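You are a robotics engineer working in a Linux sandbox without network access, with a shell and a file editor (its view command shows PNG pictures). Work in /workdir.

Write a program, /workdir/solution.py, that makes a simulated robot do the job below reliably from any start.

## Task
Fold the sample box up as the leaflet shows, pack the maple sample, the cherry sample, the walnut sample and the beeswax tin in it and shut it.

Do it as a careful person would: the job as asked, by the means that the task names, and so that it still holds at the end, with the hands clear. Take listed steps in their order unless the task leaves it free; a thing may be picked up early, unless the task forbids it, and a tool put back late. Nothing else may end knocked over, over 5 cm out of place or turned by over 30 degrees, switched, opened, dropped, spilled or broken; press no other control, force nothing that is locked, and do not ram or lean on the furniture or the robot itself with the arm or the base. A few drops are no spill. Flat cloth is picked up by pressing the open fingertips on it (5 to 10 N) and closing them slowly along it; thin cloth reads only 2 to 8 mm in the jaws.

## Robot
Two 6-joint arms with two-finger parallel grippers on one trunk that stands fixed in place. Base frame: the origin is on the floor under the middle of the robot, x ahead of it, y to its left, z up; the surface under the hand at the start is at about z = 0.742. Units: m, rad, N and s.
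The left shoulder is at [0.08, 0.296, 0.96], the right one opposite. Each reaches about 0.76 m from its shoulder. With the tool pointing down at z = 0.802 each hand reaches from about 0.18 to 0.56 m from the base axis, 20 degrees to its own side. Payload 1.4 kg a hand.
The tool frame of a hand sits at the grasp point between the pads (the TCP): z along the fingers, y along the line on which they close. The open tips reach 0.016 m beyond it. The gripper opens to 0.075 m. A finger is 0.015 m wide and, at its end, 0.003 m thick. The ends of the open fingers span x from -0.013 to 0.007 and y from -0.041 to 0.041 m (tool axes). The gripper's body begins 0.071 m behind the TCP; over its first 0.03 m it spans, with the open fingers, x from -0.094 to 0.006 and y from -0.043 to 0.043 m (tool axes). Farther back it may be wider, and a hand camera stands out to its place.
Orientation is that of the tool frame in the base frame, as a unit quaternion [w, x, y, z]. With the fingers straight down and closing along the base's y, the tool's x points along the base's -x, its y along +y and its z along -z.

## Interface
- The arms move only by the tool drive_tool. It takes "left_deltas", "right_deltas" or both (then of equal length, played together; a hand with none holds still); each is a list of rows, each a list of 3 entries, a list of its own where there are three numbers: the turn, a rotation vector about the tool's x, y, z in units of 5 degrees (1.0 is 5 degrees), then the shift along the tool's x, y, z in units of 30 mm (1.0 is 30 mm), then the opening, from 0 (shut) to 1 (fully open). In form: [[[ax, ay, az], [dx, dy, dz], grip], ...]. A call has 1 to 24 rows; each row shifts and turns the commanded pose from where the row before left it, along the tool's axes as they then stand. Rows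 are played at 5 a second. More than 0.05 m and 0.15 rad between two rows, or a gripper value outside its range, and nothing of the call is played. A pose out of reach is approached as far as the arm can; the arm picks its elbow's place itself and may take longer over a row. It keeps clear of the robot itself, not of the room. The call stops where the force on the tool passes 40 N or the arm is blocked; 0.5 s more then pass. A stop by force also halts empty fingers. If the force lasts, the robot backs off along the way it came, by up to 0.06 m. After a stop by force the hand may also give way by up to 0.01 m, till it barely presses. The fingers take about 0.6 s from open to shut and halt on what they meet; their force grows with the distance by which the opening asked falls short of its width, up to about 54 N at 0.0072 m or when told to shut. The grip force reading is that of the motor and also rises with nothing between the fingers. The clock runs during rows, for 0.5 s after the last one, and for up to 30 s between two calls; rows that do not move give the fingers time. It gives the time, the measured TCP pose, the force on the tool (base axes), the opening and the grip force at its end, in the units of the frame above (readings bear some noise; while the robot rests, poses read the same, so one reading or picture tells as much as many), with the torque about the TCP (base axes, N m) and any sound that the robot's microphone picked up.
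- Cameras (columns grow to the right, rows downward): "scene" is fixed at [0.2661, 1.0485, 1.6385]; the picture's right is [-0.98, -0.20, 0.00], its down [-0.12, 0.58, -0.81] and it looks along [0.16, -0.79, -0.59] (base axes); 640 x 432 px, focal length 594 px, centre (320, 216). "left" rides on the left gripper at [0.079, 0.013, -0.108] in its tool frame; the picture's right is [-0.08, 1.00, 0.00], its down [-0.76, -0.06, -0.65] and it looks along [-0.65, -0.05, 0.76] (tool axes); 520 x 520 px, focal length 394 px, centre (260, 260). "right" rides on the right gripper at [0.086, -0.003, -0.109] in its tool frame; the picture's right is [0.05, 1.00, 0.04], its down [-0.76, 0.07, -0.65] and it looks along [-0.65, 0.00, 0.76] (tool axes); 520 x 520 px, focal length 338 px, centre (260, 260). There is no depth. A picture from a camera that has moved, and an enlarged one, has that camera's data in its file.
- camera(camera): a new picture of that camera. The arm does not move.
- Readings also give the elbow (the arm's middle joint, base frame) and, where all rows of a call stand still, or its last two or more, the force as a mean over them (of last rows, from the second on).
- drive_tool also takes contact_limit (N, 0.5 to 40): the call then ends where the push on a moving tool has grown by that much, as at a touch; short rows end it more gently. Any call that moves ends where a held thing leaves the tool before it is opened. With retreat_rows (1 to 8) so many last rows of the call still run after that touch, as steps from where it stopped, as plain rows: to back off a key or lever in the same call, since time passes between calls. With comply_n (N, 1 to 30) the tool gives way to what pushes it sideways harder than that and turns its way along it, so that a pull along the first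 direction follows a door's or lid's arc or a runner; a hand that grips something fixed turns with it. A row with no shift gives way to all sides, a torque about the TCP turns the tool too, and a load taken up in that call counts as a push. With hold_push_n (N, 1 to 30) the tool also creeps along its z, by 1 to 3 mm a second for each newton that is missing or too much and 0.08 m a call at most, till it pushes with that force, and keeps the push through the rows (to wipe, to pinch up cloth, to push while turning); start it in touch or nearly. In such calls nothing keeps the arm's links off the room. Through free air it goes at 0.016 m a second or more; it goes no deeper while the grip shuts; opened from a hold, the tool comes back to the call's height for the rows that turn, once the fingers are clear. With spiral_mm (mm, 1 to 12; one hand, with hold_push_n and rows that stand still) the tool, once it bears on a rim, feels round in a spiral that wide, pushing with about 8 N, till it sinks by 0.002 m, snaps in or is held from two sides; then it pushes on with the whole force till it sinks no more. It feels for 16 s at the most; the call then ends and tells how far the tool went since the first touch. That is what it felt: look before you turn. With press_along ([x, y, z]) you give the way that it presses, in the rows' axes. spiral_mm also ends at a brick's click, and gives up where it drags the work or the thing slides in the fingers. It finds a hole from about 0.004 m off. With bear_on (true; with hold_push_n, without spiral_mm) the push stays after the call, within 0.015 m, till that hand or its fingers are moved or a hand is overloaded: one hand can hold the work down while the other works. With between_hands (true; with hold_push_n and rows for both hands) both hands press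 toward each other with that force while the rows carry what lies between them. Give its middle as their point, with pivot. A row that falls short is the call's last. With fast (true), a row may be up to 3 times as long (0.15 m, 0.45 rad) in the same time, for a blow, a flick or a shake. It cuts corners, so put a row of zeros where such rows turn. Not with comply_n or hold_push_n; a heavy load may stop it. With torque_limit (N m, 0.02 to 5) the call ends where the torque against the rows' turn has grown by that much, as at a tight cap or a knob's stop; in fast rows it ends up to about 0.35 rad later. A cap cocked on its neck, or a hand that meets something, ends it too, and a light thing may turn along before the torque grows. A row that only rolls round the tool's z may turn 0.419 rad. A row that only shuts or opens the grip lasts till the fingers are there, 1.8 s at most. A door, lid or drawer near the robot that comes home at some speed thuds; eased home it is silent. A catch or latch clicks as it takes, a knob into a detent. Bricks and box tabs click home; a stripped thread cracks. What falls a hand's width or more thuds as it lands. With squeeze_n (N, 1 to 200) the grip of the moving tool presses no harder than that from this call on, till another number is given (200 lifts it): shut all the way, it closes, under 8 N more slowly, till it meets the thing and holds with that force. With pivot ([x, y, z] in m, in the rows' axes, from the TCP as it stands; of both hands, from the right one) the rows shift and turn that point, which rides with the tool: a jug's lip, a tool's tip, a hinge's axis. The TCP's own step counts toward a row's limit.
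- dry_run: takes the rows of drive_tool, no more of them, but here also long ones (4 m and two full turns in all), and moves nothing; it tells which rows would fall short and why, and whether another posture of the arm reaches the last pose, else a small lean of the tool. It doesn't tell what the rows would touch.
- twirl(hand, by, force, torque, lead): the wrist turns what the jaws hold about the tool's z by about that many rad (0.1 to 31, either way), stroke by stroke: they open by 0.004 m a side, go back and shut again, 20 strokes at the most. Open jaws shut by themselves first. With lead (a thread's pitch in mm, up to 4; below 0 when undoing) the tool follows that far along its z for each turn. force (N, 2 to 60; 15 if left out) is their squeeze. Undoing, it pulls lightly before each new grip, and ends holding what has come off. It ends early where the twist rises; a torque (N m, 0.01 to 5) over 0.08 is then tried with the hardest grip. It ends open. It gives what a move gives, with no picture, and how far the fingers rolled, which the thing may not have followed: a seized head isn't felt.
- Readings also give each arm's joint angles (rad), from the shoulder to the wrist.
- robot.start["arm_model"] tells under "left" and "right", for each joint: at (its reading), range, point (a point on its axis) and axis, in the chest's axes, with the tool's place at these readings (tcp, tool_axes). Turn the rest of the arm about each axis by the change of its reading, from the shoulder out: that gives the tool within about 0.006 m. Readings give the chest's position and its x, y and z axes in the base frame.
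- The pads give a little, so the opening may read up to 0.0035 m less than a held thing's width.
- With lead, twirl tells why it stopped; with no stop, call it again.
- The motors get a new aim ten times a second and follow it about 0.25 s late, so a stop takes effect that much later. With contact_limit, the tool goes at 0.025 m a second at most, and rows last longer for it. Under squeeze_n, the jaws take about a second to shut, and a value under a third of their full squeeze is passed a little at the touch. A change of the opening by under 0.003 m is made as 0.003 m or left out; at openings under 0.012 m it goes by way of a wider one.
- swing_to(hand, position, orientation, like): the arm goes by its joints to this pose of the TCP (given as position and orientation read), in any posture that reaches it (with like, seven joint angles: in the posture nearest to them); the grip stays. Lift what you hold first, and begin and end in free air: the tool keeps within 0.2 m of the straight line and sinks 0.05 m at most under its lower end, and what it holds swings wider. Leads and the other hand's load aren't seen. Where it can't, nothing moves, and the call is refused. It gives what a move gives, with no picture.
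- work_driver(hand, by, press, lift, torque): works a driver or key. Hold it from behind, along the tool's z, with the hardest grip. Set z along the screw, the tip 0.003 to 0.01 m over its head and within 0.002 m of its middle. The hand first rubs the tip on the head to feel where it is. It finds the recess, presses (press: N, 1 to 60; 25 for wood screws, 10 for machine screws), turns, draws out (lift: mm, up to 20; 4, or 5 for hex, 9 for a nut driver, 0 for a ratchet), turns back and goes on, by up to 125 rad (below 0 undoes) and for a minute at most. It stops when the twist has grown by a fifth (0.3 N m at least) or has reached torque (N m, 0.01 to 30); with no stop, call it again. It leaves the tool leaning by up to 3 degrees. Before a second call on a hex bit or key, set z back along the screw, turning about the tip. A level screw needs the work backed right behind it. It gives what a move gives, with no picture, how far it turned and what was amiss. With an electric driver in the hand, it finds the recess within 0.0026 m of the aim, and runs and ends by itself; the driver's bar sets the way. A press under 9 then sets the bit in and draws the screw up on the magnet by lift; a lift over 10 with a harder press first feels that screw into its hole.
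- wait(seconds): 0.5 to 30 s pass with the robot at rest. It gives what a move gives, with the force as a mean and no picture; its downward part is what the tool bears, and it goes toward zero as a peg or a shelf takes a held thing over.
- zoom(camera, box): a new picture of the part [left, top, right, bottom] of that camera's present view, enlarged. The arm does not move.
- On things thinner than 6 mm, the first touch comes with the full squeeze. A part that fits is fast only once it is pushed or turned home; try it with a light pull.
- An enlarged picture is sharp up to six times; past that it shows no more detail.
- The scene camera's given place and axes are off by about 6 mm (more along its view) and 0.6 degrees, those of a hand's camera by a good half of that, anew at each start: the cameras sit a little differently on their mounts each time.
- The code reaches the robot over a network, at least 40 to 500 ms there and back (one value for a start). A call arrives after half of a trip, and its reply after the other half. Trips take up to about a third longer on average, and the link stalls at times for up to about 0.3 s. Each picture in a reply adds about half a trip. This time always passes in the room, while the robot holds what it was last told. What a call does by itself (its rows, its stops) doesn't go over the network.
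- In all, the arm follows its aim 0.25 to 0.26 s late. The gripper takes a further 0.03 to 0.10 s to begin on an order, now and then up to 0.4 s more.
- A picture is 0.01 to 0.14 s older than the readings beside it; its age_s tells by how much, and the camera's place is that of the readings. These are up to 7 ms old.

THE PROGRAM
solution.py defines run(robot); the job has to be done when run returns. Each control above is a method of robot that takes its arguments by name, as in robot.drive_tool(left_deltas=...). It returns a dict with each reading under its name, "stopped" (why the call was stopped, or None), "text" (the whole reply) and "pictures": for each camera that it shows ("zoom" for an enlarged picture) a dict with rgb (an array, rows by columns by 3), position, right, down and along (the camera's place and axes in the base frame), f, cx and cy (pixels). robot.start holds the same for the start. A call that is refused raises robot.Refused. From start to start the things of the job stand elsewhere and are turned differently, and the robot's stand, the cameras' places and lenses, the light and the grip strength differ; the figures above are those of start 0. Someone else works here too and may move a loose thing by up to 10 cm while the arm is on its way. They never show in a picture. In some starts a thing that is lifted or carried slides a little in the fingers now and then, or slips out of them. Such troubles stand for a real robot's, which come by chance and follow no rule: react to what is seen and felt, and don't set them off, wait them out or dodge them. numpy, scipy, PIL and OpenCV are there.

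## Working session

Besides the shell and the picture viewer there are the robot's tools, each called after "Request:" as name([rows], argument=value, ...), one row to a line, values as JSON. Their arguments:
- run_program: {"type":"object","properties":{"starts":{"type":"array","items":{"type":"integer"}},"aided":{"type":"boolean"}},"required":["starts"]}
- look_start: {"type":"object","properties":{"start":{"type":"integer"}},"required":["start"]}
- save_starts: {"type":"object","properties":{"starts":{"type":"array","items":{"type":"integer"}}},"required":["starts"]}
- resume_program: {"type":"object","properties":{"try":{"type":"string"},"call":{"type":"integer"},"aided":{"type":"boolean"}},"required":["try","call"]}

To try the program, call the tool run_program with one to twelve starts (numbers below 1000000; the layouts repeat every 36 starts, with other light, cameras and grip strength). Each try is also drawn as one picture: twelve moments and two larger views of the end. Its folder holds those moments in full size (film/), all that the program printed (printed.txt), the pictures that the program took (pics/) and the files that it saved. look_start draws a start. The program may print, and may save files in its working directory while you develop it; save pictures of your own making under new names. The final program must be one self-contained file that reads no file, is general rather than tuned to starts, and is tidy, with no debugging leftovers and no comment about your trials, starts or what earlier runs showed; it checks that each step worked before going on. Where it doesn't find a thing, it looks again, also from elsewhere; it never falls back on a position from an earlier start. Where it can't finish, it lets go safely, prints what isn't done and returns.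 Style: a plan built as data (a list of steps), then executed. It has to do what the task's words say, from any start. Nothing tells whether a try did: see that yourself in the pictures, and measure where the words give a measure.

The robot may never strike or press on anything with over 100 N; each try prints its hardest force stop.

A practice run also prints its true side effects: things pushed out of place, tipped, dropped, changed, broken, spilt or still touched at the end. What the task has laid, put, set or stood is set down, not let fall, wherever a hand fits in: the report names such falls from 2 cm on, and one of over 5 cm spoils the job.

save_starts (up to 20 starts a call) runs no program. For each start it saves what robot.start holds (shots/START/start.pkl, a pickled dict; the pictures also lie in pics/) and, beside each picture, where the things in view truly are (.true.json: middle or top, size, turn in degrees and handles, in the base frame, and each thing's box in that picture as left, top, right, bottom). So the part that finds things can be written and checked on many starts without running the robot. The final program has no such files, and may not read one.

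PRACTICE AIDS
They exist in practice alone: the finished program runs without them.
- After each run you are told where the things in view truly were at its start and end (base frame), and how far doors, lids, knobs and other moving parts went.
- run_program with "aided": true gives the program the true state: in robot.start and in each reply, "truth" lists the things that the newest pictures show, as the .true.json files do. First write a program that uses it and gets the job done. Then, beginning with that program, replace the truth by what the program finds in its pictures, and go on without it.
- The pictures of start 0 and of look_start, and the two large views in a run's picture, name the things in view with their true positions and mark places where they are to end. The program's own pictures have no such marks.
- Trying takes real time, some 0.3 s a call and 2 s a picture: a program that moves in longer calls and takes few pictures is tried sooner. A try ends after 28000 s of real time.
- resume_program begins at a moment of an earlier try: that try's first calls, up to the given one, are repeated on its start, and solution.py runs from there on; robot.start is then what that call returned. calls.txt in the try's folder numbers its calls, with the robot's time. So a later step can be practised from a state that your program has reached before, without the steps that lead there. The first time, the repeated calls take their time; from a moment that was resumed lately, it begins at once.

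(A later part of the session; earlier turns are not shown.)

```bash
cd /workdir && cat src/job.py src/survey.py
```

```text
# ---------------------------------------------------------------- moving and looking

TIP = vec(-0.001, 0, 0.0165)
USUAL_POSTURE = vec(0.5, 0.5, 1.4, 1, 1.57, 0)
PARKED = vec(-0.3, -0.7, 2.2, 1.2, 1.57, 0)
OVERVIEW = [vec(1.2, -0.4, 1.8, 1.3, 2.1, -1.8), vec(0.8, -0.4, 1.4, 1.3, 1.4, -1.7), vec(0.4, 0.1, 1.0, 1.3, 1.9, -1.9),
            vec(0.3, -0.1, 1.4, 1.4, 2.2, -1.9), vec(-0.2, -0.5, 1.9, 1.3, 2.2, -1.7)]


def tip_at(R, point, tip=TIP):
    return pose(R, point - R @ tip)


def lowest(R):
    """The part of the shut fingertips that meets a level surface first."""
    return TIP - vec(0.005, 0.003, 0) * np.tanh(15 * R[2, :3])


def raised(T, height):
    return pose(None, height * EZ) @ T


def withdrawn(T, height=0.055):
    """A hand's pose, raised along what stands between its jaws."""
    return pose(None, height * unit(EZ - T[:3, 1] * T[2, 1])) @ T


def borne_out(tally, names):
    """The share of these panels' edges that was found where it was looked for."""
    return np.divide(*sum((tally[name] for name in names), vec(3, 3)))


class Option:
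    """A way for a hand to do something: what speaks against it, the poses that it passes, and any detail."""

    def __init__(self, cost, poses, detail=None):
        self.cost, self.poses, self.detail = cost, poses, detail
        self.postures = self.balls = None

    def __lt__(self, other):
        return self.cost < other.cost


class Bench:
    """What is known of the workplace, and how the arms get about in it."""

    def __init__(self, robot):
        self.rig = Rig(robot)
        self.table = 0.742
        self.tabletop = Block(np.eye(4), (0.6, -0.5, 0), (1, 0.4, 1.1))
        self.carton, self.station, self.unsure = None, None, {}
        self.items, self.packed, self.carried = {}, {}, None
        self.clasping = set()

    def low_things(self, but=()):
        """The table and what lies on it, but for some panels or items."""
        return ([floor(self.table)] + (self.carton.blocks(but=but) if self.carton else [])
                + [item.block() for name, item in self.items.items() if name not in (*but, *self.packed, self.carried)])

    def travel(self, hand, q, extra=()):
        arm = self.rig.arms[hand]
        self.rig.anchor(hand)
        if np.abs(arm.aim - q).max() < 1e-3:
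            return
        obstacles = TRUNK + [self.tabletop] + self.low_things() + [Balls(self.rig.balls(other_hand(hand)))] + list(extra)
        way = find_way(arm, q, self.rig.gap(hand), obstacles)
        if way is None:
            raise Failure(f"the {hand} arm finds no free way")
        self.rig.swing(hand, way)

    def park(self, hand):
        self.let_go(hand)
        self.travel(hand, PARKED)

    def postures(self, hand, poses):
        """Motor angles for a series of poses; None if one is out of reach."""
        arm, found = self.rig.arms[hand], [USUAL_POSTURE]
        for T in poses:
            if np.linalg.norm(apply(T, (-0.044, 0, -0.166)) - arm.chain.points[0] - 0.04 * EZ) > 0.62:
                return None
            q, miss = arm.solve(T, found[-1])
            if miss > 5e-4:
                return None
            found.append(q)
        return found[1:]

    def feasible(self, hand, options, gap=0.0, but=(), avoid=(), fingers=6, still=99, press=0, pressing=1, also=()):
        """Yields the options that are in reach and leave room, the best first, with their postures and the space they take."""
        arm, ready = self.rig.arms[hand], []
        high, low = TRUNK + [self.tabletop], self.low_things(but) + list(also)
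        for option in sorted(options):
            while ready and ready[0].cost <= option.cost:
                yield heapq.heappop(ready)
            option.postures, spaces, room = self.postures(hand, option.poses), [], 1.0
            for k, q in enumerate(option.postures or ()):
                spaces.append(arm_balls(arm, q, gap))
                room = min(room, np.min((q - arm.chain.low) / SAFE_FROM_LOW), np.min((arm.chain.high - q) / SAFE_FROM_HIGH),
                           *((thing.clearance(spaces[k]) - 0.008) / 0.025 for thing in high),
                           *((thing.clearance(spaces[k]) - 0.012) / 0.04 for thing in avoid),
                           *(thing.clearance(spaces[k][fingers:]) / 0.012 for thing in (low if k < still else low[:1])))
            if spaces and room > 0 and press:
                spaces.append(arm_balls(arm, arm.beyond(option.postures[pressing], Goal(option.poses[pressing], -press * EZ, TIP).load), gap))
                room = min(room, *((thing.clearance(spaces[-1]) - 0.008) / 0.025 for thing in [*TRUNK, *avoid]))
            if spaces and room > 0:
                option.cost += 40 * (1 - room) + 70 * max(0, 1.1 - min(q[2] for q in option.postures))
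                option.balls = np.vstack(spaces)
                option.room = room #D
                heapq.heappush(ready, option)
        yield from sorted(ready)

    def choose(self, hand, options, *limits, **more):
        for option in self.feasible(hand, options, *limits, **more):
            tell(self, hand, option) #D
            return option
        raise Failure(f"the {hand} hand has no room")

    def team(self, workers, holders):
        """The best pair of a working and a holding hand's options that keep clear of each other."""
        workers, best = list(itertools.islice(workers, 30)), (np.inf, None)
        for holder in holders if workers else ():
            if holder.cost + workers[0].cost >= best[0]:
                break
            for worker in workers:
                room = min(1, (Balls(worker.balls).clearance(holder.balls) - 0.008) / 0.025)
                if room > 0:
                    best = min(best, (holder.cost + worker.cost + 40 * (1 - room), (worker, holder)))
        if best[1] is None:
            raise Failure("the hands have no room to work together")
        tell(self, 'work', best[1][0]); tell(self, 'hold', best[1][1], 'apart %.0f total %.0f' % (1000 * Balls(best[1][0].balls).clearance(best[1][1].balls), best[0])) #D
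        return best[1]

    def leanings(self, hand, point, most=50):
        """(Cost, orientation) of a hand that points down at a place."""
        home = unit((self.rig.arms[hand].chain.points[0] - point) * (1, 1, 0))
        for lean in range(0, most + 1, 10):
            for aside in (0, -30, 30, -60, 60, -90, 90) if lean else (0,):
                tilt = turn(np.cross(EZ, turn(EZ, aside) @ home), lean)
                for roll in (0, -45, 45, -90, 90):
                    yield lean ** 2 / 30 + abs(aside) / 30 + abs(roll) / 30, tilt @ tool_axes(-EZ, turn(EZ, roll) @ home)

    def approach(self, hand, option, gap, joining=False):
        """Takes a hand to the first pose of an option. Unless it joins the other hand, that one makes way if it must."""
        self.set_gap(hand, gap)
        if not joining and Balls(option.balls).clearance(self.rig.balls(other_hand(hand))) < 0.03:
            self.park(other_hand(hand))
        self.travel(hand, option.postures[0])

    def hold(self, hand, spots, workers, force=24, also=()):
        """Presses the box to the table at one of the spots (cost, nearer, lidward). Gives the other hand's option that suits it."""
        options = [Option(cost + more, [tip_at(R, self.carton.at(*spot, up), lowest(R)) for up in (30, 1.5, 70)])
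                   for cost, *spot in spots for more, R in self.leanings(hand, self.carton.at(*spot, 0), 40)]
        worker, holder = self.team(workers, self.feasible(hand, options, press=force, also=also))
        self.approach(hand, holder, 0)
        T = holder.poses[1]
        self.rig.move({hand: [Goal(raised(T, 0.006)), Goal(raised(T, -0.001), rows=2), Goal(T, -force * EZ, lowest(T))]}, speed=0.06)
        return worker

    def clasps(self, handles):
        """(Cost, pose) of a hand that has a wall between its jaws; handles gives the spots for each wall."""
        carton = self.carton
        for wall, spots in handles.items():
            panel = carton.panels[wall]
            along = carton.place[:3, :3] @ panel.axis
            slope = carton.frames({wall: np.interp(carton.angles[wall], (40, 75, 180), (52, 75, 180)) - 90})[wall] @ inverse(carton.place)
            for (cost, *spot), side, lean in itertools.product(spots, (1, -1), range(-50, 51, 10)):
                R = turn(np.cross(EZ, along), lean) @ tool_axes(-EZ, side * along)
                yield cost + lean ** 2 / 40, slope @ tip_at(R, carton.at(*spot, 1000 * panel.length - 23))

    def clasp(self, hand, option, force=8, squeeze=25):
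        """Takes a wall between the jaws and holds the box down by it."""
        T = self.recheck(hand) @ option.poses[1]
        self.clasping.add(hand)
        self.rig.move({hand: [Goal(withdrawn(T, 0.035)), Goal(T), Goal(T, opening=0), Goal(T, rows=5), Goal(T, -force * EZ, TIP)]},
                      speed=0.06, squeeze_n=squeeze)
        return T

    def hold_by(self, hand, handles, workers):
        """Holds the box by a wall. Gives the other hand's option that suits it."""
        options = [Option(cost, [withdrawn(T), T]) for cost, T in self.clasps(handles)]
        worker, holder = self.team(workers, self.feasible(hand, options, 0.03, but=self.carton.carried_by(*handles), press=8))
        self.approach(hand, holder, 0.034)
        self.clasp(hand, holder)
        return worker

    def let_go(self, hand, height=0.06):
        """Lifts a hand that presses on the box or clasps it."""
        if hand in self.clasping:
            T = self.rig.tool(hand)
            self.rig.move({hand: [Goal(T, opening=0.034), Goal(T, rows=4), Goal(withdrawn(T, height))]}, squeeze_n=200)
            self.clasping.remove(hand)
        elif self.rig.arms[hand].load.any():
            T = self.rig.aim(hand)
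            self.rig.move({hand: [Goal(T), Goal(raised(T, 0.01), rows=2), Goal(raised(T, height))]})

    def free_hands(self):
        for hand in HANDS:
            self.let_go(hand)

    def settle(self, hand, goal, within=0.0012):
        """Brings a hand that has come to rest near a goal closer to it."""
        for _ in range(3):
            lag = goal.pose[:3, 3] - self.rig.tool(hand)[:3, 3]
            if np.linalg.norm(lag) < within:
                break
            further = copy.copy(goal)
            further.pose = pose(None, np.clip(0.8 * lag, -0.006, 0.006)) @ self.rig.aim(hand)
            self.rig.move({hand: further})

    def set_gap(self, hand, gap):
        if abs(self.rig.arms[hand].grip * 0.075 - gap) > 1e-4:
            self.rig.move({hand: Goal(self.rig.aim(hand), opening=gap)}, rest=2, squeeze_n=200)

    def viewpoint(self, hand, point, toward):
        """Takes a hand to where its camera looks down on a point, from about the given side."""
        arm, options = self.rig.arms[hand], []
        sight = arm.mount[:3, :3] @ unit((0, -0.17, 1))
        for aside in range(-150, 181, 30):
            for lean in (-20, 0, 20):
                for sideways in (0, -20, 20):
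                    R = tool_axes(-EZ, turn(EZ, aside) @ toward) @ turn(EY, -lean) @ turn(EX, sideways)
                    for distance in (0.33, 0.39):
                        T = tip_at(R, point, arm.mount[:3, 3] + distance * sight)
                        options.append(Option(abs(aside) / 4 + (lean + 20) / 5 + abs(sideways) / 10 + 30 * distance, [T]))
        avoid = [Balls(self.rig.balls(other_hand(hand))), floor(self.table + 0.02)]
        self.travel(hand, self.choose(hand, options, self.rig.gap(hand), fingers=0, avoid=avoid).postures[0])

    def watch(self, *hands, reach=0.015):
        """Finds the box and the creases in doubt anew, with these hands' cameras and the scene camera."""
        carton, corners = self.carton, self.carton.corners()
        for hand in hands:
            self.rig.anchor(hand)
        views = [*map(self.rig.look, hands), self.rig.look_scene(np.vstack([corners, corners + 0.05 * EZ]))]
        halfway = {name: np.mean(span) for name, span in self.unsure.items()}
        for reach in [reach] + [wider for wider in (0.048, 0.12) if wider > reach]:
            best, found = 0.52, None
            for guess in ({}, halfway)[:1 + bool(halfway)]:
                trial, looks = copy.copy(carton), [*map(copy.copy, views)]
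                trial.angles = {**carton.angles, **guess}
                tally = trial.track(looks, self.unsure, reach)
                report(self, looks, (copy.deepcopy(carton), [view.place for view in views]), self.unsure, reach, tally, trial) #D
                strain = max(np.linalg.norm(np.cross(*(apply(inverse(eye.place), trial.place[:3, 3]) for eye in (view, look))))
                             / np.linalg.norm((view.place - trial.place)[:3, 3]) for view, look in zip(views, looks))
                if (strain < 0.008 and sum(tally.values())[0] > 40 and borne_out(tally, tally) > best
                        and borne_out(tally, carton.carried_by(*self.unsure)) > 0.43):
                    best, found = borne_out(tally, tally), (trial, looks)
                if best > 0.68:
                    break
            if found:
                carton.place, carton.angles, self.unsure = found[0].place, found[0].angles, {}
                return found[1]
        raise Failure("the box isn't seen where it should be")

    def inspect(self, hand, reach=0.03):
        """Takes both hands off the box and finds it anew from above."""
        self.free_hands()
        self.park(other_hand(hand))
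        middle = self.carton.corners().mean(axis=0)
        self.viewpoint(hand, middle, self.rig.arms[hand].chain.points[0] - middle)
        self.watch(hand, reach=reach)

    def recheck(self, *hands):
        """Makes sure that the box is still about where the hands were sent. Gives the way that it has moved."""
        before = self.carton.place
        self.watch(*hands, reach=0.006)
        if np.linalg.norm(difference(before, self.carton.place) * (1, 1, 0, 0, 0, 0.15)) > 0.02:
            raise Failure("the box has been moved")
        return self.carton.place @ inverse(before)

    # ------------------------------------------------------------ learning the arms' errors and the table

    def overview(self, hands, jitter=0.0):
        """Pictures of the whole table from high above."""
        views = []
        for hand in hands:
            self.set_gap(hand, 0.075)
            for q in OVERVIEW:
                self.travel(hand, q + jitter * vec(-1, 0, 0, 0, -0.5, 2))
                views.append(self.rig.look(hand))
            self.park(hand)
        return views + [self.rig.look_scene(GROUND[30:190:10, 25:380:10].reshape(-1, 3) + self.table * EZ)]

    def find_blank(self, views):
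        """The rough pose of the flat blank; learns the cameras' tints from it."""
        blank, _ = match_blank(views, self.table, (0.45, 0), 0.3, range(0, 360, 4))
        around = GROUND[cv2.dilate(cells_within(apply(blank, outline_samples()[0])), disc(0.12)) > 0] + self.table * EZ
        for camera in self.rig.tints:
            own = [view for view in views if view.camera == camera]
            for view in own:
                view.balance(USUAL_TINT)
            warmth = np.concatenate([sample(view.warmth, view.pixels(around))[view.shows(view.pixels(around))] for view in own])
            if len(warmth) > 2000 and np.ptp(np.percentile(warmth, (15, 80))) > 0.15:
                self.rig.tints[camera] = np.percentile(warmth, (15, 80))
            for view in own:
                view.balance(self.rig.tints[camera])
        ways_round = [blank, blank @ about(vec(0, 0.06, 0), turn(EZ, 180))]
        return max(ways_round, key=lambda guess: sum(match_near(view, guess)[1] for view in views))

    def survey_postures(self, hand, blank, count):
        """Postures, as unlike each other and the earlier ones as may be, from which a hand sees much of the blank."""
        arm, random = self.rig.arms[hand], np.random.default_rng(1)
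        points, other = apply(blank, outline_samples()[0]), Balls(self.rig.balls(other_hand(hand)))
        view = View(self.rig.robot.start["pictures"][hand], hand)
        view.hide_solids(gripper_solids(0), 6, arm.mount)
        found = []
        for _ in range(12000):
            q = random.uniform((-0.5, -0.2, 0.35, -0.2, 0.7, -1.9), (1.4, 1.45, 2.4, 1.5, 2.4, 1.9))
            T = arm.chain.forward(q)
            if not 0.08 < T[2, 3] - self.table < 0.18 or np.linalg.norm(T[:2, 3] - points.mean(axis=0)[:2]) > 0.28:
                continue
            seen = points[view.shows(view.pixels(points, T @ arm.mount))]
            if len(seen) > 170 and np.linalg.svd(seen - seen.mean(axis=0), compute_uv=False)[1] > 0.07 * len(seen) ** 0.5:
                balls = arm_balls(arm, q, 0)
                if (min(thing.clearance(balls) for thing in TRUNK) > 0.01
                        and min(thing.clearance(balls) for thing in self.low_things()[:1] + [self.tabletop, other]) > 0.06):
                    found.append(q)
        earlier = [arm.aim] + [view.joints for view, *_ in self.survey.sightings if view.camera == hand]
        rest, order = [], [arm.aim]
        for _ in range(min(count, len(found))):
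            rest.append(found[np.argmax(cdist(found, earlier + rest, w=vec(3, 3, 2, 2, 3, 0.5)).min(axis=1))])
        while rest:
            order.append(rest.pop(np.argmin(cdist(rest, order[-1:]))))
        print('candidates', len(found)) #D
        return order[1:]

    def sight(self, views):
        """Adds pictures of the flat blank to the survey."""
        for view in views:
            blank = self.survey.blanks[-1]
            found = fit_blank(view, match_near(view, blank)[0])
            if found:
                d = difference(blank, view.place @ found[0]); print(view.camera[0], (d[:3]*1000).round(), np.degrees(d[3:]), end='; ') #D
                self.survey.add(view, found)
            else: print('no', view.camera[0], end='; ') #D
        self.survey.solve()
        self.table = self.survey.blanks[-1][2, 3] - CARD / 2

    def tour(self, hand, count):
        self.set_gap(hand, 0)
        for q in self.survey_postures(hand, self.survey.blanks[-1], count):
            self.travel(hand, q, [floor(self.table + 0.035)])
            self.sight([self.rig.look(hand)])
        self.park(hand)

    def sight_fingertips(self, hand):
        """Adds to the survey where a hand's camera sees the fingertips, against the blank."""
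        arm = self.rig.arms[hand]
        for lidward, height in ((0.05, 0.085), (0.15, 0.085), (0, 0.11), (0.1, 0.11)):
            point = apply(self.survey.blanks[-1], (0, lidward, 0))
            sight = unit(TIP - arm.mount[:3, 3])
            options = [Option(cost, [tip_at(R, point + R @ sight * height / (R @ sight)[2])])
                       for cost, R in self.leanings(hand, point) if (R @ sight)[2] < -0.4]
            self.travel(hand, self.choose(hand, options, 0.075, avoid=[self.tabletop]).postures[0], [floor(self.table + 0.035)])
            self.set_gap(hand, 0.075)
            opened = self.rig.look(hand)
            self.set_gap(hand, 0)
            shut = self.rig.look(hand)
            tips = find_fingertips(opened, shut, arm.mount)
            if tips is not None:
                self.survey.fingertips[hand] = (opened.without_picture(), opened.gap - shut.gap, tips)
                self.sight([shut])
                return
        raise Failure(f"the {hand} camera doesn't see the fingertips")

    def map_table(self, views):
        for view in views:
            view.place = self.survey.place_of(view)
        self.tabletop = Tabletop(views, self.table, self.survey.blanks[-1])

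    def look_around(self):
        """Finds the blank, learns from it where the arms and cameras truly are, and finds the things to pack."""
        views = []
        for hand in sorted(HANDS, key=lambda hand: -abs(self.rig.tool(hand)[1, 3])):
            self.park(hand)
        for jitter in (0, 0.15, 0.3):
            views += self.overview(HANDS, jitter)
            self.survey = Survey(self.rig, self.find_blank(views))
            self.sight(views)
            if len(self.survey.sightings) > 2:
                break
        else:
            raise Failure("the blank isn't found")
        self.map_table(views)
        for hand in HANDS:
            self.sight_fingertips(hand)
            self.tour(hand, 5)
        self.carton = Carton(self.survey.blanks[-1])
        self.map_table(views)
        for jitter in (0.2, 0.35, None):
            if self.name_items(views):
                return
            if jitter:
                views += self.overview(HANDS, jitter)
        raise Failure("not all things to pack are found")

    def items_in(self, views):
        """The things that these pictures show on the table, the best seen first."""
        found = []
        for view in views:
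            view.hide_solids(self.carton.solids(), 2)
            found += spot_items(view, self.table)
        distinct = []
        for item in sorted(found, key=lambda item: -item.quality):
            if self.tabletop.room(item.place[None, :3, 3]) > 0 and all(item.distance(other) > 0.035 for other in distinct):
                distinct.append(item)
        return distinct

    def name_items(self, views):
        """Tells the things to pack apart, if all of them are seen."""
        found = self.items_in(views)
        samples, tins = ([item for item in found if item.is_round == kind] for kind in (False, True))
        if len(samples) < 3 or not tins:
            return False
        maple = max(samples[:3], key=lambda item: item.colour[1])
        walnut, cherry = sorted((item for item in samples[:3] if item is not maple), key=lambda item: item.colour[0])
        self.items = dict(zip((*SAMPLES, TIN), (maple, cherry, walnut, tins[0])))
        return True

    def recalibrate(self):
        self.survey.blanks.append(self.carton.place)
        for hand in HANDS:
            self.park(hand)
        self.sight([self.rig.look_scene(self.carton.corners())])
        for hand in HANDS:
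            self.tour(hand, 7)
        self.carton.place = self.survey.blanks[-1]
```

```bash
cd /workdir && sed -n 1,270p src/fold.py
```

```text
# ---------------------------------------------------------------- folding

ROLLED = ("front wall", "wall top", "inner wall")
# Where the base lies for the work: how far toward the front's hand, least distance from the robot and from the table's rim.
STATIONS = {"first": (0.07, 0.44, 0.19), "front": (0.07, 0.395, 0.09), "back": (-0.01, 0.395, 0.09)}
# Angles of back wall and lid as both are lifted by their free edge.
RISING = ((0, 0), (1, 1), (4, 4), (11, 10), (19, 15), (32, 16), (48, 16), (64, 16), (79, 16), (90, 17))
STAND_OFF = pose(None, (0.03, 0, -0.06))


def springback(angle):
    """By how many degrees a crease opens again after it was bent that far."""
    return min(angle, 0.42 * angle + 6)


def corner_drop(R):
    """How far the middle of a leaning fingertip stands above its lower corner."""
    return 0.005 * abs(R[2, 0]) * EZ


class Crease:
    """A panel's crease, at the spot where a finger works it."""

    DEPTH, BEHIND = 0.014, 0.012

    def __init__(self, carton, name, spot=(0, 0)):
        panel, T = carton.panels[name], carton.place
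        self.name, self.width = name, np.ptp(panel.corners @ panel.axis)
        self.length = max(np.max((carton.panels[other].corners - panel.crease) @ panel.out) for other in carton.carried_by(name))
        self.span, self.radius = self.length + self.BEHIND, self.length - self.DEPTH
        self.out, self.axis = T[:3, :3] @ panel.out, T[:3, :3] @ panel.axis
        self.origin = apply(T, panel.crease)
        self.origin += self.axis * (self.axis @ (carton.at(*spot, 0) - self.origin))

    def radial(self, angle):
        return cosd(angle) * self.out + sind(angle) * EZ

    def normal(self, angle):
        return self.radial(angle + 90)

    def finger(self, R, gap):
        """The tip of the outer finger's pad in the tool frame."""
        return TIP + np.sign(R[:, 1] @ self.out) * gap / 2 * EY

    def straddles(self):
        """(Cost, orientation) of a hand whose jaws close across the crease."""
        for side, lean in itertools.product((1, -1), range(-40, 41, 10)):
            yield lean ** 2 / 30, turn(self.out, lean) @ tool_axes(-EZ, side * self.axis)

    def above(self, R):
        return tip_at(R, self.origin + 0.02 * self.out + 0.08 * EZ)

    def pinched(self, R, roll):
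        """The pose with the inner fingertip on the card just behind the crease and the outer one at the panel's edge."""
        point = self.origin - self.BEHIND * self.out + CARD / 2 * EZ + corner_drop(R)
        return tip_at(turn(self.axis, roll) @ R, point, self.finger(R, -self.span))

    def pinching(self, R, roll, opening=None, push=4, press=23):
        return Goal(self.pinched(R, roll), -press * EZ - push * self.out, self.finger(R, -self.span), opening, 2)

    def pushed(self, angle, moment=0.0):
        """Where the tip of a finger is that holds the panel at an angle, and the force that it needs."""
        face = self.origin - CARD / 2 * self.normal(angle)
        if angle > 90:
            return face + self.radius * self.radial(angle), moment / self.radius * (self.normal(angle) - 0.25 * self.radial(angle))
        way, depth = self.normal(max(angle, 80)), min(self.DEPTH, self.length * sind(angle))
        return face + self.length * self.radial(angle) - depth * EZ, moment / self.length * way / (way @ self.normal(angle))

    def stages(self, R, start, peak):
        """Poses that a hand passes as it pushes the panel from one angle to another."""
        return [self.above(R)] + [tip_at(R, self.pushed(angle)[0] + outside * self.out, self.finger(R, gap))
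                                  for angle, gap, outside in ((start, 0.066, 0.008), (min(80, peak), 0.035, 0), (peak, 0.035, 0))]

    def held_at(self, point):
        """The angle at which the panel is held by a finger with its tip at this point, and the tip's distance from the crease."""
        run, rise = (point - self.origin) @ self.out, (point - self.origin) @ EZ
        radius = max(np.hypot(run, rise), CARD)
        if run > CARD / 2:
            return np.degrees(np.arccos(min(1, (run - CARD / 2) / self.length))), radius
        return np.degrees(np.arctan2(-run, rise) + np.arcsin(CARD / 2 / radius)) + 90, radius


class Job(Bench):
    stiffness = 0.026

    def hand(self, role):
        """The hand at the box's "front" or the one at its "lid"."""
        return HANDS[(role == "lid") == (self.carton.near > 0)]

    def slide(self, station):
        """Drags the box, its lid still flat, to a station with the fingertips of both hands."""
        carton, rig, target = self.carton, self.rig, self.workplace(station)
        self.station = station
        for _ in range(4):
            middle = pose(None, (0, 0.07, 0))
            miss = difference(carton.place @ middle, target @ middle)
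            print('slide miss', miss[:2]*1000, np.degrees(miss[5:])) #D
            if np.linalg.norm(miss[:2]) < 0.015 and abs(miss[5]) < 0.06:
                return
            motions = [blend(carton.place @ middle, target @ middle, share) @ inverse(carton.place @ middle)
                       for share in np.linspace(0, 1.08, 7)]
            ways = {}
            for hand in HANDS:
                self.park(hand)
                self.set_gap(hand, 0)
            for role, lidwards in (("front", (-25, 15) if carton.locked else (-60, -105)), ("lid", (200, 260, 305))):
                hand, options = self.hand(role), []
                for nearer, lidward in itertools.product((0, 65), lidwards):
                    track = [apply(motion, carton.at(nearer, lidward, 1.5)) for motion in motions]
                    points = (track[0] + 0.03 * EZ, *track[::3], track[-1] + 0.06 * EZ)
                    options += [Option(2 * cost + nearer / 30, [tip_at(R, point) for point in points], (R, track))
                                for cost, R in self.leanings(hand, track[3], 30) if self.tabletop.room(np.array(track)) > 0.015]
                option = self.choose(hand, options, still=2)
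                self.travel(hand, option.postures[0])
                R, track = option.detail
                pull = 5 * (track[-1] - track[0]) / max(0.008, np.linalg.norm(track[-1] - track[0]))
                ways[hand] = [Goal(option.poses[1], -11 * EZ, TIP)] + [Goal(tip_at(R, p), pull - 11 * EZ, TIP) for p in track[1:]]
            rig.move({hand: [Goal(way[0].pose)] + way for hand, way in ways.items()}, speed=0.03)
            for _ in range(3):
                lags = {hand: (apply(way[-1].pose, TIP) - apply(rig.tool(hand), TIP)) * (1, 1, 0) for hand, way in ways.items()}
                print('    lags', [l*1000 for l in lags.values()]) #D
                if np.abs(list(lags.values())).max() < 0.005:
                    break
                rig.move({hand: Goal(pose(None, np.clip(lag, -0.02, 0.02)) @ rig.aim(hand), rig.arms[hand].load[:3], TIP)
                          for hand, lag in lags.items()}, speed=0.03)
            stand = {hand: rig.tool(hand) for hand in HANDS}
            rig.move({hand: [Goal(T, -7 * EZ, TIP), Goal(T), Goal(raised(T, 0.05), rows=3)] for hand, T in stand.items()})
            carton.place = target.copy()
            self.inspect(self.hand("front"), 0.12)
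        raise Failure("the box doesn't slide to its place")

    def prise(self, name, firsts, seconds, least=13):
        """Starts the first panel: one hand springs its edge off the table in a pinch, so that the other gets a deeper bite."""
        rig, carton, starter, finisher = self.rig, self.carton, self.hand("lid"), self.hand("front")
        if carton.angles[name] >= least:
            return

        def options(spots, roll):
            for cost, *spot in spots:
                crease = Crease(carton, name, spot)
                yield from (Option(cost + more, [crease.above(R), crease.pinched(R, -5), crease.pinched(R, roll)], (R, spot))
                            for more, R in crease.straddles() if R[2, 0] < (0.4 if roll > 10 else 1))

        self.free_hands()
        second, first = self.team(self.feasible(finisher, options(seconds, 34), 0.07, press=22),
                                  self.feasible(starter, options(firsts, 6), 0.063, press=22))
        self.approach(starter, first, 0.063)
        self.approach(finisher, second, 0.07, joining=True)
        self.recheck(*HANDS)
        self.unsure = {name: (0, 50)}
        (R, start), (S, finish) = ((option.detail[0], Crease(carton, name, option.detail[1])) for option in (first, second))
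        push = self.feel_edge(starter, R, start)
        rig.move({starter: [start.pinching(R, -4.5, push=push, press=10), start.pinching(R, -3.5)]})
        s1(self, starter, start.finger(R, start.span), 'pressed'); print(angles(rig.robot)) #D
        self.bite(starter, R, start, -3.5, start.span - 0.0032)
        rig.move({starter: [start.pinching(R, roll) for roll in (0, 3, 6)]})
        print('     sprung', rig.gap(starter), rig.reply[starter+'_gripper_force'], angles(rig.robot)) #D
        finish.origin += finish.out * (finish.out @ (start.origin - finish.origin))
        rig.move({finisher: [Goal(raised(finish.pinched(S, -1), 0.02)), Goal(finish.pinched(S, -1)), finish.pinching(S, -1, push=0)]}, speed=0.06)
        s1(self, finisher, finish.finger(S, -rig.gap(finisher)), 'pressed'); print(angles(rig.robot)) #D
        self.bite(finisher, S, finish, -1, finish.span)
        peek(self, finisher, 'bitten') #D
        rig.move({starter: start.pinching(R, 6, 0.072, 0), finisher: finish.pinching(S, 0)})
        self.let_go(starter, 0.08)
        print('     alone', rig.gap(finisher), rig.reply[finisher+'_gripper_force'], angles(rig.robot)) #D
        tighter = rig.arms[finisher].grip * 0.075 - 0.0032
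        rig.move({finisher: [finish.pinching(S, roll, tighter if roll > 17 else None) for roll in range(2, 35, 4)]})
        print('     peak', rig.gap(finisher), rig.reply[finisher+'_gripper_force'], angles(rig.robot)); s1(self, finisher, finish.finger(S, -rig.gap(finisher))) #D
        rig.move({finisher: [*(finish.pinching(S, roll) for roll in (26, 18, 12)), finish.pinching(S, 9, 0.072, 0)]})
        self.let_go(finisher, 0.08)
        self.watch(*HANDS, reach=0.03)
        if carton.angles[name] < least:
            raise Failure(f"the {name} doesn't come off the table")

    def feel_edge(self, hand, R, crease):
        """Sets the outer fingertip on the table and slides it in till it shoves a flat panel's edge. Gives the push that this took."""
        rig, tip, tipped, push = self.rig, crease.finger(R, crease.span), turn(crease.axis, -6) @ R, 1.5
        edge = crease.pushed(0)[0] + corner_drop(R)
        over = Goal(tip_at(tipped, edge + 0.008 * (crease.out + EZ), tip))
        rig.move({hand: over}, speed=0.08)
        self.settle(hand, over, 0.002)
        for step in (0.008, 0.003, 0.003, 0.003, 0.003):
            rig.move({hand: Goal(raised(rig.aim(hand), -step))}, speed=0.04, rest=2)
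            s1(self, hand, tip, 'touch') #D
            if rig.push(hand, tip)[2] < -1.8:
                break
        inside = vec(*(edge - 0.005 * crease.out)[:2], apply(rig.tool(hand), tip)[2])
        for _ in range(8):
            rig.move({hand: Goal(tip_at(tipped, inside, tip), -2 * EZ - push * crease.out, tip, rows=2)}, speed=0.02, rest=1)
            s1(self, hand, tip, 'edge %.1f' % push) #D
            if (apply(rig.tool(hand), tip) - inside) @ crease.out < 0.0015:
                break
            push += 0.6
        crease.origin += (np.eye(3) - np.outer(crease.axis, crease.axis)) @ (apply(rig.tool(hand), tip) - edge)
        return push

    def bite(self, hand, R, crease, roll, gap):
        """Closes the jaws of a pinching hand step by step, till they squeeze the panel."""
        for closer in np.arange(3) * 0.0032:
            self.rig.move({hand: crease.pinching(R, roll, gap - closer)}, rest=1)
            print('     bite', self.rig.gap(hand), self.rig.reply[hand+'_gripper_force'], angles(self.rig.robot)) #D
            if self.rig.reply[hand + "_gripper_force"] > 9:
                return

    def lever(self, role, name, pins, handles, tilt, lags=(0,), least=12):
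        """Starts a flat panel's crease: one hand pins the panel to the table, the other tilts the box up by a wall."""
        hand, rig, carton = self.hand(role), self.rig, self.carton
        crease, risen, options = Crease(carton, name), copy.copy(carton), []
        if carton.angles[name] >= least:
            return

        def tilted(T, angle, lag=0.0):
            """A pose that goes along with the box, but for a share of the turn, by which the wall bends or swivels in the jaws."""
            pivot = T[:3, 3] if abs(T[:3, 1] @ crease.axis) > 0.7 else apply(withdrawn(T, -0.028), TIP)
            return about(crease.origin, turn(crease.axis, -angle)) @ about(pivot, turn(crease.axis, lag * angle)) @ T

        for (cost, T), lag in itertools.product(self.clasps(handles), lags):
            options.append(Option(cost + 40 * lag, [withdrawn(T), T, tilted(T, tilt / 2, lag), tilted(T, tilt, lag)], lag))
        risen.place = tilted(carton.place, tilt)
        self.free_hands()
        lifters = self.feasible(hand, options, 0.03, but=carton.carried_by(*handles))
        option = self.hold(other_hand(hand), pins, lifters, 27, risen.blocks(but=carton.carried_by(name)))
        lag, rest = option.detail, tilt - springback(tilt)
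        print('    lag', lag) #D
        self.approach(hand, option, 0.034, joining=True)
        T, crease = self.clasp(hand, option, 0, 10 if lag else 30), Crease(carton, name)
        self.unsure = {name: (0, 45)}
        rig.move({hand: [Goal(tilted(T, angle, lag), 1.5 * EZ) for angle in np.linspace(0, tilt, 6)[1:]]}, speed=0.06, rest=1)
        s1(self, hand) #D
        peek(self, tag='lever') #D
        rig.move({hand: [Goal(tilted(T, angle, lag)) for angle in np.linspace(tilt, rest, 4)]}, speed=0.08)
        self.let_go(other_hand(hand), 0.08)
        rig.move({hand: [Goal(tilted(T, angle, lag)) for angle in np.linspace(rest, 0, 4)]}, speed=0.06, rest=1)
        self.let_go(hand)
        self.watch(*HANDS)
        if carton.angles[name] < least:
            raise Failure(f"the {name} stays flat")

    def hoist(self, name, holds, handles, tilt, least=10):
        """Starts a flat panel's crease: one hand holds the base down, the other lifts the lid by a standing panel."""
        hand, rig, carton = self.hand("lid"), self.rig, self.carton
        if carton.angles[name] >= least:
            return

        def lifted(T, angle):
            crease = Crease(carton, name)
            return about(crease.origin, turn(crease.axis, angle - carton.angles[name])) @ T

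        options = [Option(cost, [withdrawn(T), T, lifted(T, tilt / 2), lifted(T, tilt)]) for cost, T in self.clasps(handles)]
        self.free_hands()
        option = self.hold(other_hand(hand), holds, self.feasible(hand, options, 0.03, but=list(handles)), 15)
        self.approach(hand, option, 0.034, joining=True)
        T, rest = self.clasp(hand, option, 0, 30), tilt - springback(tilt)
        self.unsure = {name: (0, 45), "lid": (-10, 25)}
        rig.move({hand: [Goal(lifted(T, angle), EZ) for angle in np.linspace(carton.angles[name], tilt, 6)]}, speed=0.1, rest=1)
        s1(self, hand); peek(self, tag='lever') #D
        rig.move({hand: [Goal(lifted(T, angle)) for angle in np.linspace(tilt, rest, 4)]}, speed=0.1, rest=1)
        self.let_go(hand)
        carton.angles[name] = rest
        self.watch(hand)
        if carton.angles[name] < least:
            raise Failure(f"the {name} stays flat")

    def sweep(self, hand, R, crease, peak):
        """Pushes a raised panel over to an angle with the pad of one finger, and eases it back."""
        rig, start = self.rig, self.carton.angles[crease.name]
        wide, lift = max(0.035, crease.length * cosd(start) + 0.019), corner_drop(R)
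```

```bash
cd /workdir && sed -n 271,510p src/fold.py
```

```text
        def goal(angle, share=1.0, extra=0.0):
            gap = np.interp(angle, (start, max(80, start + 1)), (wide, 0.035))
            point, force = crease.pushed(angle, self.stiffness * crease.width * springback(max(angle, 90)))
            tip, force = crease.finger(R, gap), force * np.interp(angle - start, (0, 25), (0.8, 1.05 if angle <= 90 else 0.95))
            return Goal(tip_at(R, point + lift, tip), share * force + extra * unit(force), tip, gap)

        first = goal(start, 0)
        beside = pose(None, 0.008 * crease.out) @ first.pose
        rig.move({hand: [Goal(withdrawn(beside, 0.035), opening=first.opening), Goal(beside), first]}, speed=0.06)
        angle, extra = start, 0.0
        if start < 60:
            rig.move({hand: [goal(angle) for angle in (start, *np.linspace(start, 60, 7))]}, speed=0.02)
            angle = 60
            s1(self, hand, crease.finger(R, rig.gap(hand)), '60') #D
        for _ in range(18):
            aim = min(angle + 10, peak)
            rig.move({hand: goal(aim, min(1, (aim - start) / springback(aim)), extra)}, speed=0.02)
            before, (angle, radius) = angle, crease.held_at(apply(rig.tool(hand), crease.finger(R, rig.gap(hand))) - lift)
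            print('     ~ %.0f is %.0f r %.0f' % (aim, angle, 1000 * radius), 'ff', dirn(self, rig.arms[hand].load[:3]), 'push', dirn(self, rig.push(hand, crease.finger(R, 0.035))), true_angle(self, crease.name)) #D
            if angle > min(peak - 1.5, 165) or radius > crease.length + 0.003:
                break
            crease.radius = crease.length - np.clip(crease.length - radius + 0.002, 0.01, crease.DEPTH)
            extra = np.clip(extra + np.interp(angle, (100, 140), (0.08, 0.4)) * max(aim + 3 - angle, -3), -2, 0 if before <= 80 < angle else 16)
        if peak > 165:
            angle = peak
            rig.move({hand: goal(peak, 1, 12)}, speed=0.02, rest=3)
        peek(self, hand, 'peak') #D
        rest = angle - springback(angle)
        back = [goal(step, max(0, 0.7 * (step - rest) / (angle - rest))) for step in np.linspace(angle, rest - 12, 8)]
        rig.move({hand: back + [Goal(withdrawn(back[-1].pose, 0.045)), Goal(crease.above(R))]}, speed=0.05, rest=1)
        self.carton.angles[crease.name] = rest

    def nudge(self, hand, R, crease, angle):
        """Pushes a panel that leans in too far back to an angle, with the inner finger."""
        def goal(angle, depth=0.008):
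            point = crease.origin + crease.length * crease.radial(angle) - CARD / 2 * crease.out - depth * EZ
            return Goal(tip_at(R, point, crease.finger(R, -0.035)))

        clear = self.carton.angles[crease.name] + 12
        self.rig.move({hand: [goal(clear, -0.02), goal(clear), goal(angle)]}, speed=0.04, rest=1)
        self.settle(hand, goal(angle))
        self.rig.move({hand: [goal(clear), goal(clear, -0.02), Goal(crease.above(R))]}, speed=0.05, rest=1)

    def fold(self, role, name, spots, holds, peak, least, most=180):
        """Folds a panel over to a peak angle, at one of the spots, so that it stays between two angles."""
        hand, carton, options = self.hand(role), self.carton, []
        if least <= carton.angles[name] <= most:
            return
        for cost, *spot in spots:
            crease = Crease(carton, name, spot)
            options += [Option(cost + more, crease.stages(R, carton.angles[name], peak), (R, spot)) for more, R in crease.straddles()]
        self.free_hands()
        option = self.hold(other_hand(hand), holds, self.feasible(hand, options, 0.06, carton.carried_by(name), press=22, pressing=-1))
        (R, spot), aim = option.detail, (least + most) / 2
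        self.travel(hand, option.postures[0])
        self.recheck(hand)
        for _ in range(4):
            self.unsure = {name: (0, 120), **{ear: (-55, 5) for ear in carton.carried_by(name)[1:]}}
            if carton.angles[name] < least:
                self.sweep(hand, R, Crease(carton, name, spot), peak)
                self.watch(hand)
            else:
                self.set_gap(hand, 0.035)
                self.nudge(hand, R, Crease(carton, name, spot), aim)
                self.watch(hand)
                aim += (least + most) / 2 - carton.angles[name]
            if least <= carton.angles[name] <= most:
                return
        raise Failure(f"the {name} doesn't stay up")

    def on_ear(self, name, angle, facing, lean):
        """The pose of a hand that has an ear between its jaws."""
        ear = self.carton.panels[name]
        up = self.carton.panels[ear.parent].out
        R = turn(ear.axis, max(0, -angle)) @ tool_axes(-up, facing * ear.out) @ turn(EY, lean)
        return (self.carton.frames({name: angle, ear.parent: 92})[name]
                @ tip_at(R, ear.crease + (0.041 + 0.003 * facing) * ear.out + 0.045 * up, vec(-0.007, 0, -0.002)))

    def tuck(self, role, name, holds, peak=160, least=75):
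        """Twists an ear inward between the jaws, so far that it stays at about a right angle."""
        hand, rig, carton = self.hand(role), self.rig, self.carton
        side, start, options = carton.panels[name].parent, carton.angles[name], []
        if start >= least:
            return
        for facing, first, last in itertools.product((1, -1), range(-30, 31, 15), range(-30, 31, 15)):
            def grasp(angle, facing=facing, leans=(first, last)):
                return self.on_ear(name, angle, facing, np.interp(angle, (0, 150), leans))
            poses = [raised(grasp(start), 0.05)] + [grasp(angle) for angle in np.linspace(start, peak + 3, 5)] + [raised(grasp(85), 0.05)]
            options.append(Option((abs(first) + abs(last) + abs(first - last)) / 4, poses, grasp))
        self.free_hands()
        workers = self.feasible(hand, options, 0.026, but=[name, side])
        option = self.hold(other_hand(hand), holds, workers)
        grasp = option.detail
        self.set_gap(hand, 0.04)
        self.travel(hand, option.postures[0])
        self.recheck(hand)
        for _ in range(3):
            self.unsure = {side: (55, 100), name: (-45, 130)}
            first, start, rest = grasp(carton.angles[name]), max(carton.angles[name], 0), peak - 4 - springback(peak)
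            rig.move({hand: [Goal(raised(first, 0.04)), Goal(first), Goal(grasp(start), opening=0.02), Goal(grasp(start), opening=0.005, rows=3)]}, speed=0.06)
            rig.move({hand: [Goal(grasp(angle)) for angle in np.linspace(start, peak, 12)]}, speed=0.04, rest=1)
            s1(self, hand); print('      ', np.degrees(difference(rig.aim(hand), rig.tool(hand))[3:]), angles(rig.robot)) #D
            rig.move({hand: [Goal(grasp(angle), opening=gap) for angle, gap in np.linspace((peak - 5, 0.013), (rest, 0.03), 6)]
                      + [Goal(raised(grasp(rest), 0.05))]}, speed=0.06, rest=1)
            carton.angles[name] = rest
            self.watch(hand)
            if carton.angles[name] >= least:
                return
            peak = min(peak + least + 8 - carton.angles[name], 170)
        raise Failure(f"the {name} doesn't stay in")

    def nip(self, name, handles, peak=165, least=86):
        """Pushes an ear of a locked side round with one finger, and nips it against that side so that it stays square."""
        hand, rig, carton = self.hand("lid"), self.rig, self.carton
        side = Crease(carton, carton.panels[name].parent, (0, 78))
        if carton.angles[name] >= least:
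            return

        def goal(R, angle, nipped=None):
            inward = nipped or 0.038 * sind(angle)
            gap = max(0, inward + (0.003 if nipped else 0.014))
            point = side.origin - inward * side.out + carton.way(0, 0.038 * cosd(angle), 0.047)
            return Goal(tip_at(R, point, side.finger(R, -gap) - (0.005, 0, 0.015)), opening=gap)

        def first(R):
            return goal(R, carton.angles[name] - 35).pose

        options = [Option(cost, [raised(first(R), 0.04), first(R), goal(R, 90).pose, goal(R, 165).pose, raised(goal(R, 60).pose, 0.05)], R)
                   for cost, R in side.straddles() if abs(R[2, 0]) < 0.4]
        self.free_hands()
        option = self.hold_by(other_hand(hand), handles, self.feasible(hand, options, 0.052, but=[name, side.name]))
        R = option.detail
        self.approach(hand, option, goal(R, carton.angles[name] - 35).opening, joining=True)
        self.recheck(hand)
        for _ in range(3):
            self.unsure, side = {name: (-45, 130)}, Crease(carton, side.name, (0, 78))
            way = [goal(R, angle) for angle in np.linspace(carton.angles[name] - 35, 100, 7)]
            closing = [goal(R, *stage) for stage in ((115, 0.036), (135, 0.027), (165, 0.05 * sind(peak)))]
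            rig.move({hand: [Goal(raised(first(R), 0.04)), *way, *closing]}, speed=0.05, rest=3)
            s1(self, hand); print('      ', angles(rig.robot)); peek(self, hand, 'nip') #D
            rig.move({hand: [*closing[1::-1], goal(R, 90), goal(R, 60), Goal(raised(goal(R, 60).pose, 0.05))]}, speed=0.05, rest=1)
            carton.angles[name] = peak - springback(peak)
            self.watch(hand)
            if carton.angles[name] >= least:
                return
            peak = min(peak + 4, 173)
        raise Failure(f"the {name} doesn't stay in")

    def rolling(self, R, angles, gap):
        """The goal for the leading finger that holds the front wall, its top and the inner wall at these angles."""
        carton, depth, total = self.carton, 0.019, sum(angles)
        frames, inward = carton.frames(dict(zip(ROLLED, angles))), carton.way(0, 1, 0)
        T = frames["inner wall"]
        contact = apply(T, (0, -0.1873 + depth * np.interp(total, (100, 120), (0, 1)), -CARD / 2))
        tip = contact - np.interp(total, (100, 120), (1, 0)) * (min(depth, contact[2] - self.table) * EZ + 0.27 * depth * inward) - 0.003 * inward
        force = np.interp(angles[0], (15, 60), (3.8, 2.6)) * inward + np.interp(angles[0], (0, 30, 85), (1, 0, -1.5)) * EZ
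        point = TIP + np.sign(R[:, 1] @ inward) * gap / 2 * EY
        return Goal(tip_at(R, tip + corner_drop(R), point), force, point, gap)

    def roll_front(self, holds):
        hand, rig, carton = self.hand("front"), self.rig, self.carton
        crease = Crease(carton, "wall top")
        if carton.locked:
            return
        options = [Option(cost, [crease.above(R), *(self.rolling(R, angles, 0.045).pose
                                                    for angles in ((0, 15, 0), (45, 40, 5), (90, 60, 10), (90, 90, 80)))], R)
                   for cost, R in crease.straddles()]
        self.free_hands()
        option = self.hold(other_hand(hand), holds, self.feasible(hand, options, 0.066, but=ROLLED))
        R = option.detail
        self.travel(hand, option.postures[0])
        self.recheck(hand)
        self.unsure = dict(zip(ROLLED, ((0, 91), (0, 100), (0, 110))))
        self.roll(hand, R)
        self.check_roll(hand)

    def check_roll(self, hand):
        """Takes the front wall for locked if both tabs were heard to click, or else if it is seen to stay."""
        carton, braced = self.carton, ("near side", "far side", "near front ear", "far front ear")
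        carton.angles.update(zip((*ROLLED, *braced), (89.5, 81, 98.5, *[89.5] * 4)))
        if self.rig.clicks < 2:
            self.watch(hand)
            if carton.angles["front wall"] < 85 or sum(carton.angles[name] for name in ROLLED) < 262:
                raise Failure("the front wall doesn't stay rolled")
        carton.locked, self.unsure = {*ROLLED, *braced}, {}
        self.watch(hand)

    def roll(self, hand, R):
        """Pushes the front wall up by the inner wall's edge, and goes on over the ears and down."""
        rig, carton, inward = self.rig, self.carton, self.carton.way(0, 1, 0)

        def finger(gap):
            return TIP + np.sign(R[:, 1] @ inward) * gap / 2 * EY

        def reached():
            return carton.measure(apply(rig.tool(hand), finger(rig.gap(hand))) - corner_drop(R))[1:]

        def goal(lidward, up, push, press, gap=0.066):
            point = carton.at(0, lidward, up) + corner_drop(R)
            return Goal(tip_at(R, point, finger(gap)), push * inward - press * EZ, finger(gap), gap)

        def tell(tag): print('    ', tag, reached(), 'g%.1f' % (rig.gap(hand) * 1000), dirn(self, rig.push(hand, finger(rig.gap(hand)))), angles(rig.robot)) #D
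        start = vec(*(carton.angles[name] for name in ROLLED))
        first = pose(None, carton.way(0, -0.007, 0)) @ self.rolling(R, start, 0.012).pose
        rig.move({hand: [Goal(raised(first, 0.03), opening=0.012), Goal(first)]}, speed=0.06)
        top, inner = max(40, start[1] + 12), start[2] + 11
        stages = [(*start, 0.012), (start[0] + 6, start[1] + 12, inner - 5, 0.012), (max(35, start[0] + 10), top, inner, 0.03), (85, top + 10, inner, 0.06)]
        rig.move({hand: [self.rolling(R, values[:3], values[3]) for a, b in zip(stages, stages[1:]) for values in np.linspace(a, b, 5)[1:]]}, speed=0.025)
        tell('up') #D
        for press in (8, 8, 12, 15):
            for g in (goal(-51, 64, 1.5, 3.5), goal(-48, 54, 1.5, 5), goal(-48, 42, 1.5, press)):
                rig.move({hand: g}, speed=0.025)
                tell('') #D
            if reached()[1] < 46:
                break
            rig.move({hand: goal(-54, 72, 2, 2)}, speed=0.025)
            tell('ease') #D
        rig.move({hand: [goal(-50, 38, 0, 6, 0.04), goal(-57, 30, 0, 5, 0.027), goal(-57, 10, 0, 4, 0.027)]}, speed=0.025)
        tell('down') #D
        rig.clicks = 0
        shut = goal(-73, 14, 2, 0, 0.01)
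        shut.opening = 0
        rig.move({hand: shut}, speed=0.025, rest=5, squeeze_n=40)
        rig.move({hand: shut}, rest=3, squeeze_n=200)
        tell('shut') #D
        T = rig.tool(hand)
        tilted = about(apply(T, TIP), turn(np.cross(EZ, inward), 9)) @ T
        rig.move({hand: [Goal(T, -18 * EZ), Goal(tilted, -18 * EZ, rows=5), Goal(T, rows=5), Goal(T, opening=0.035, rows=3),
                         Goal(raised(T, 0.055))]}, speed=0.06)
        self.set_gap(hand, 0)
        top = tip_at(R, carton.at(0, -75, 54))
        rig.move({hand: [Goal(top), Goal(top, -27 * EZ, TIP), Goal(top, -27 * EZ, TIP, rows=2), Goal(top), Goal(raised(top, 0.05))]}, speed=0.06)
        tell('locked %d' % rig.clicks) #D
```

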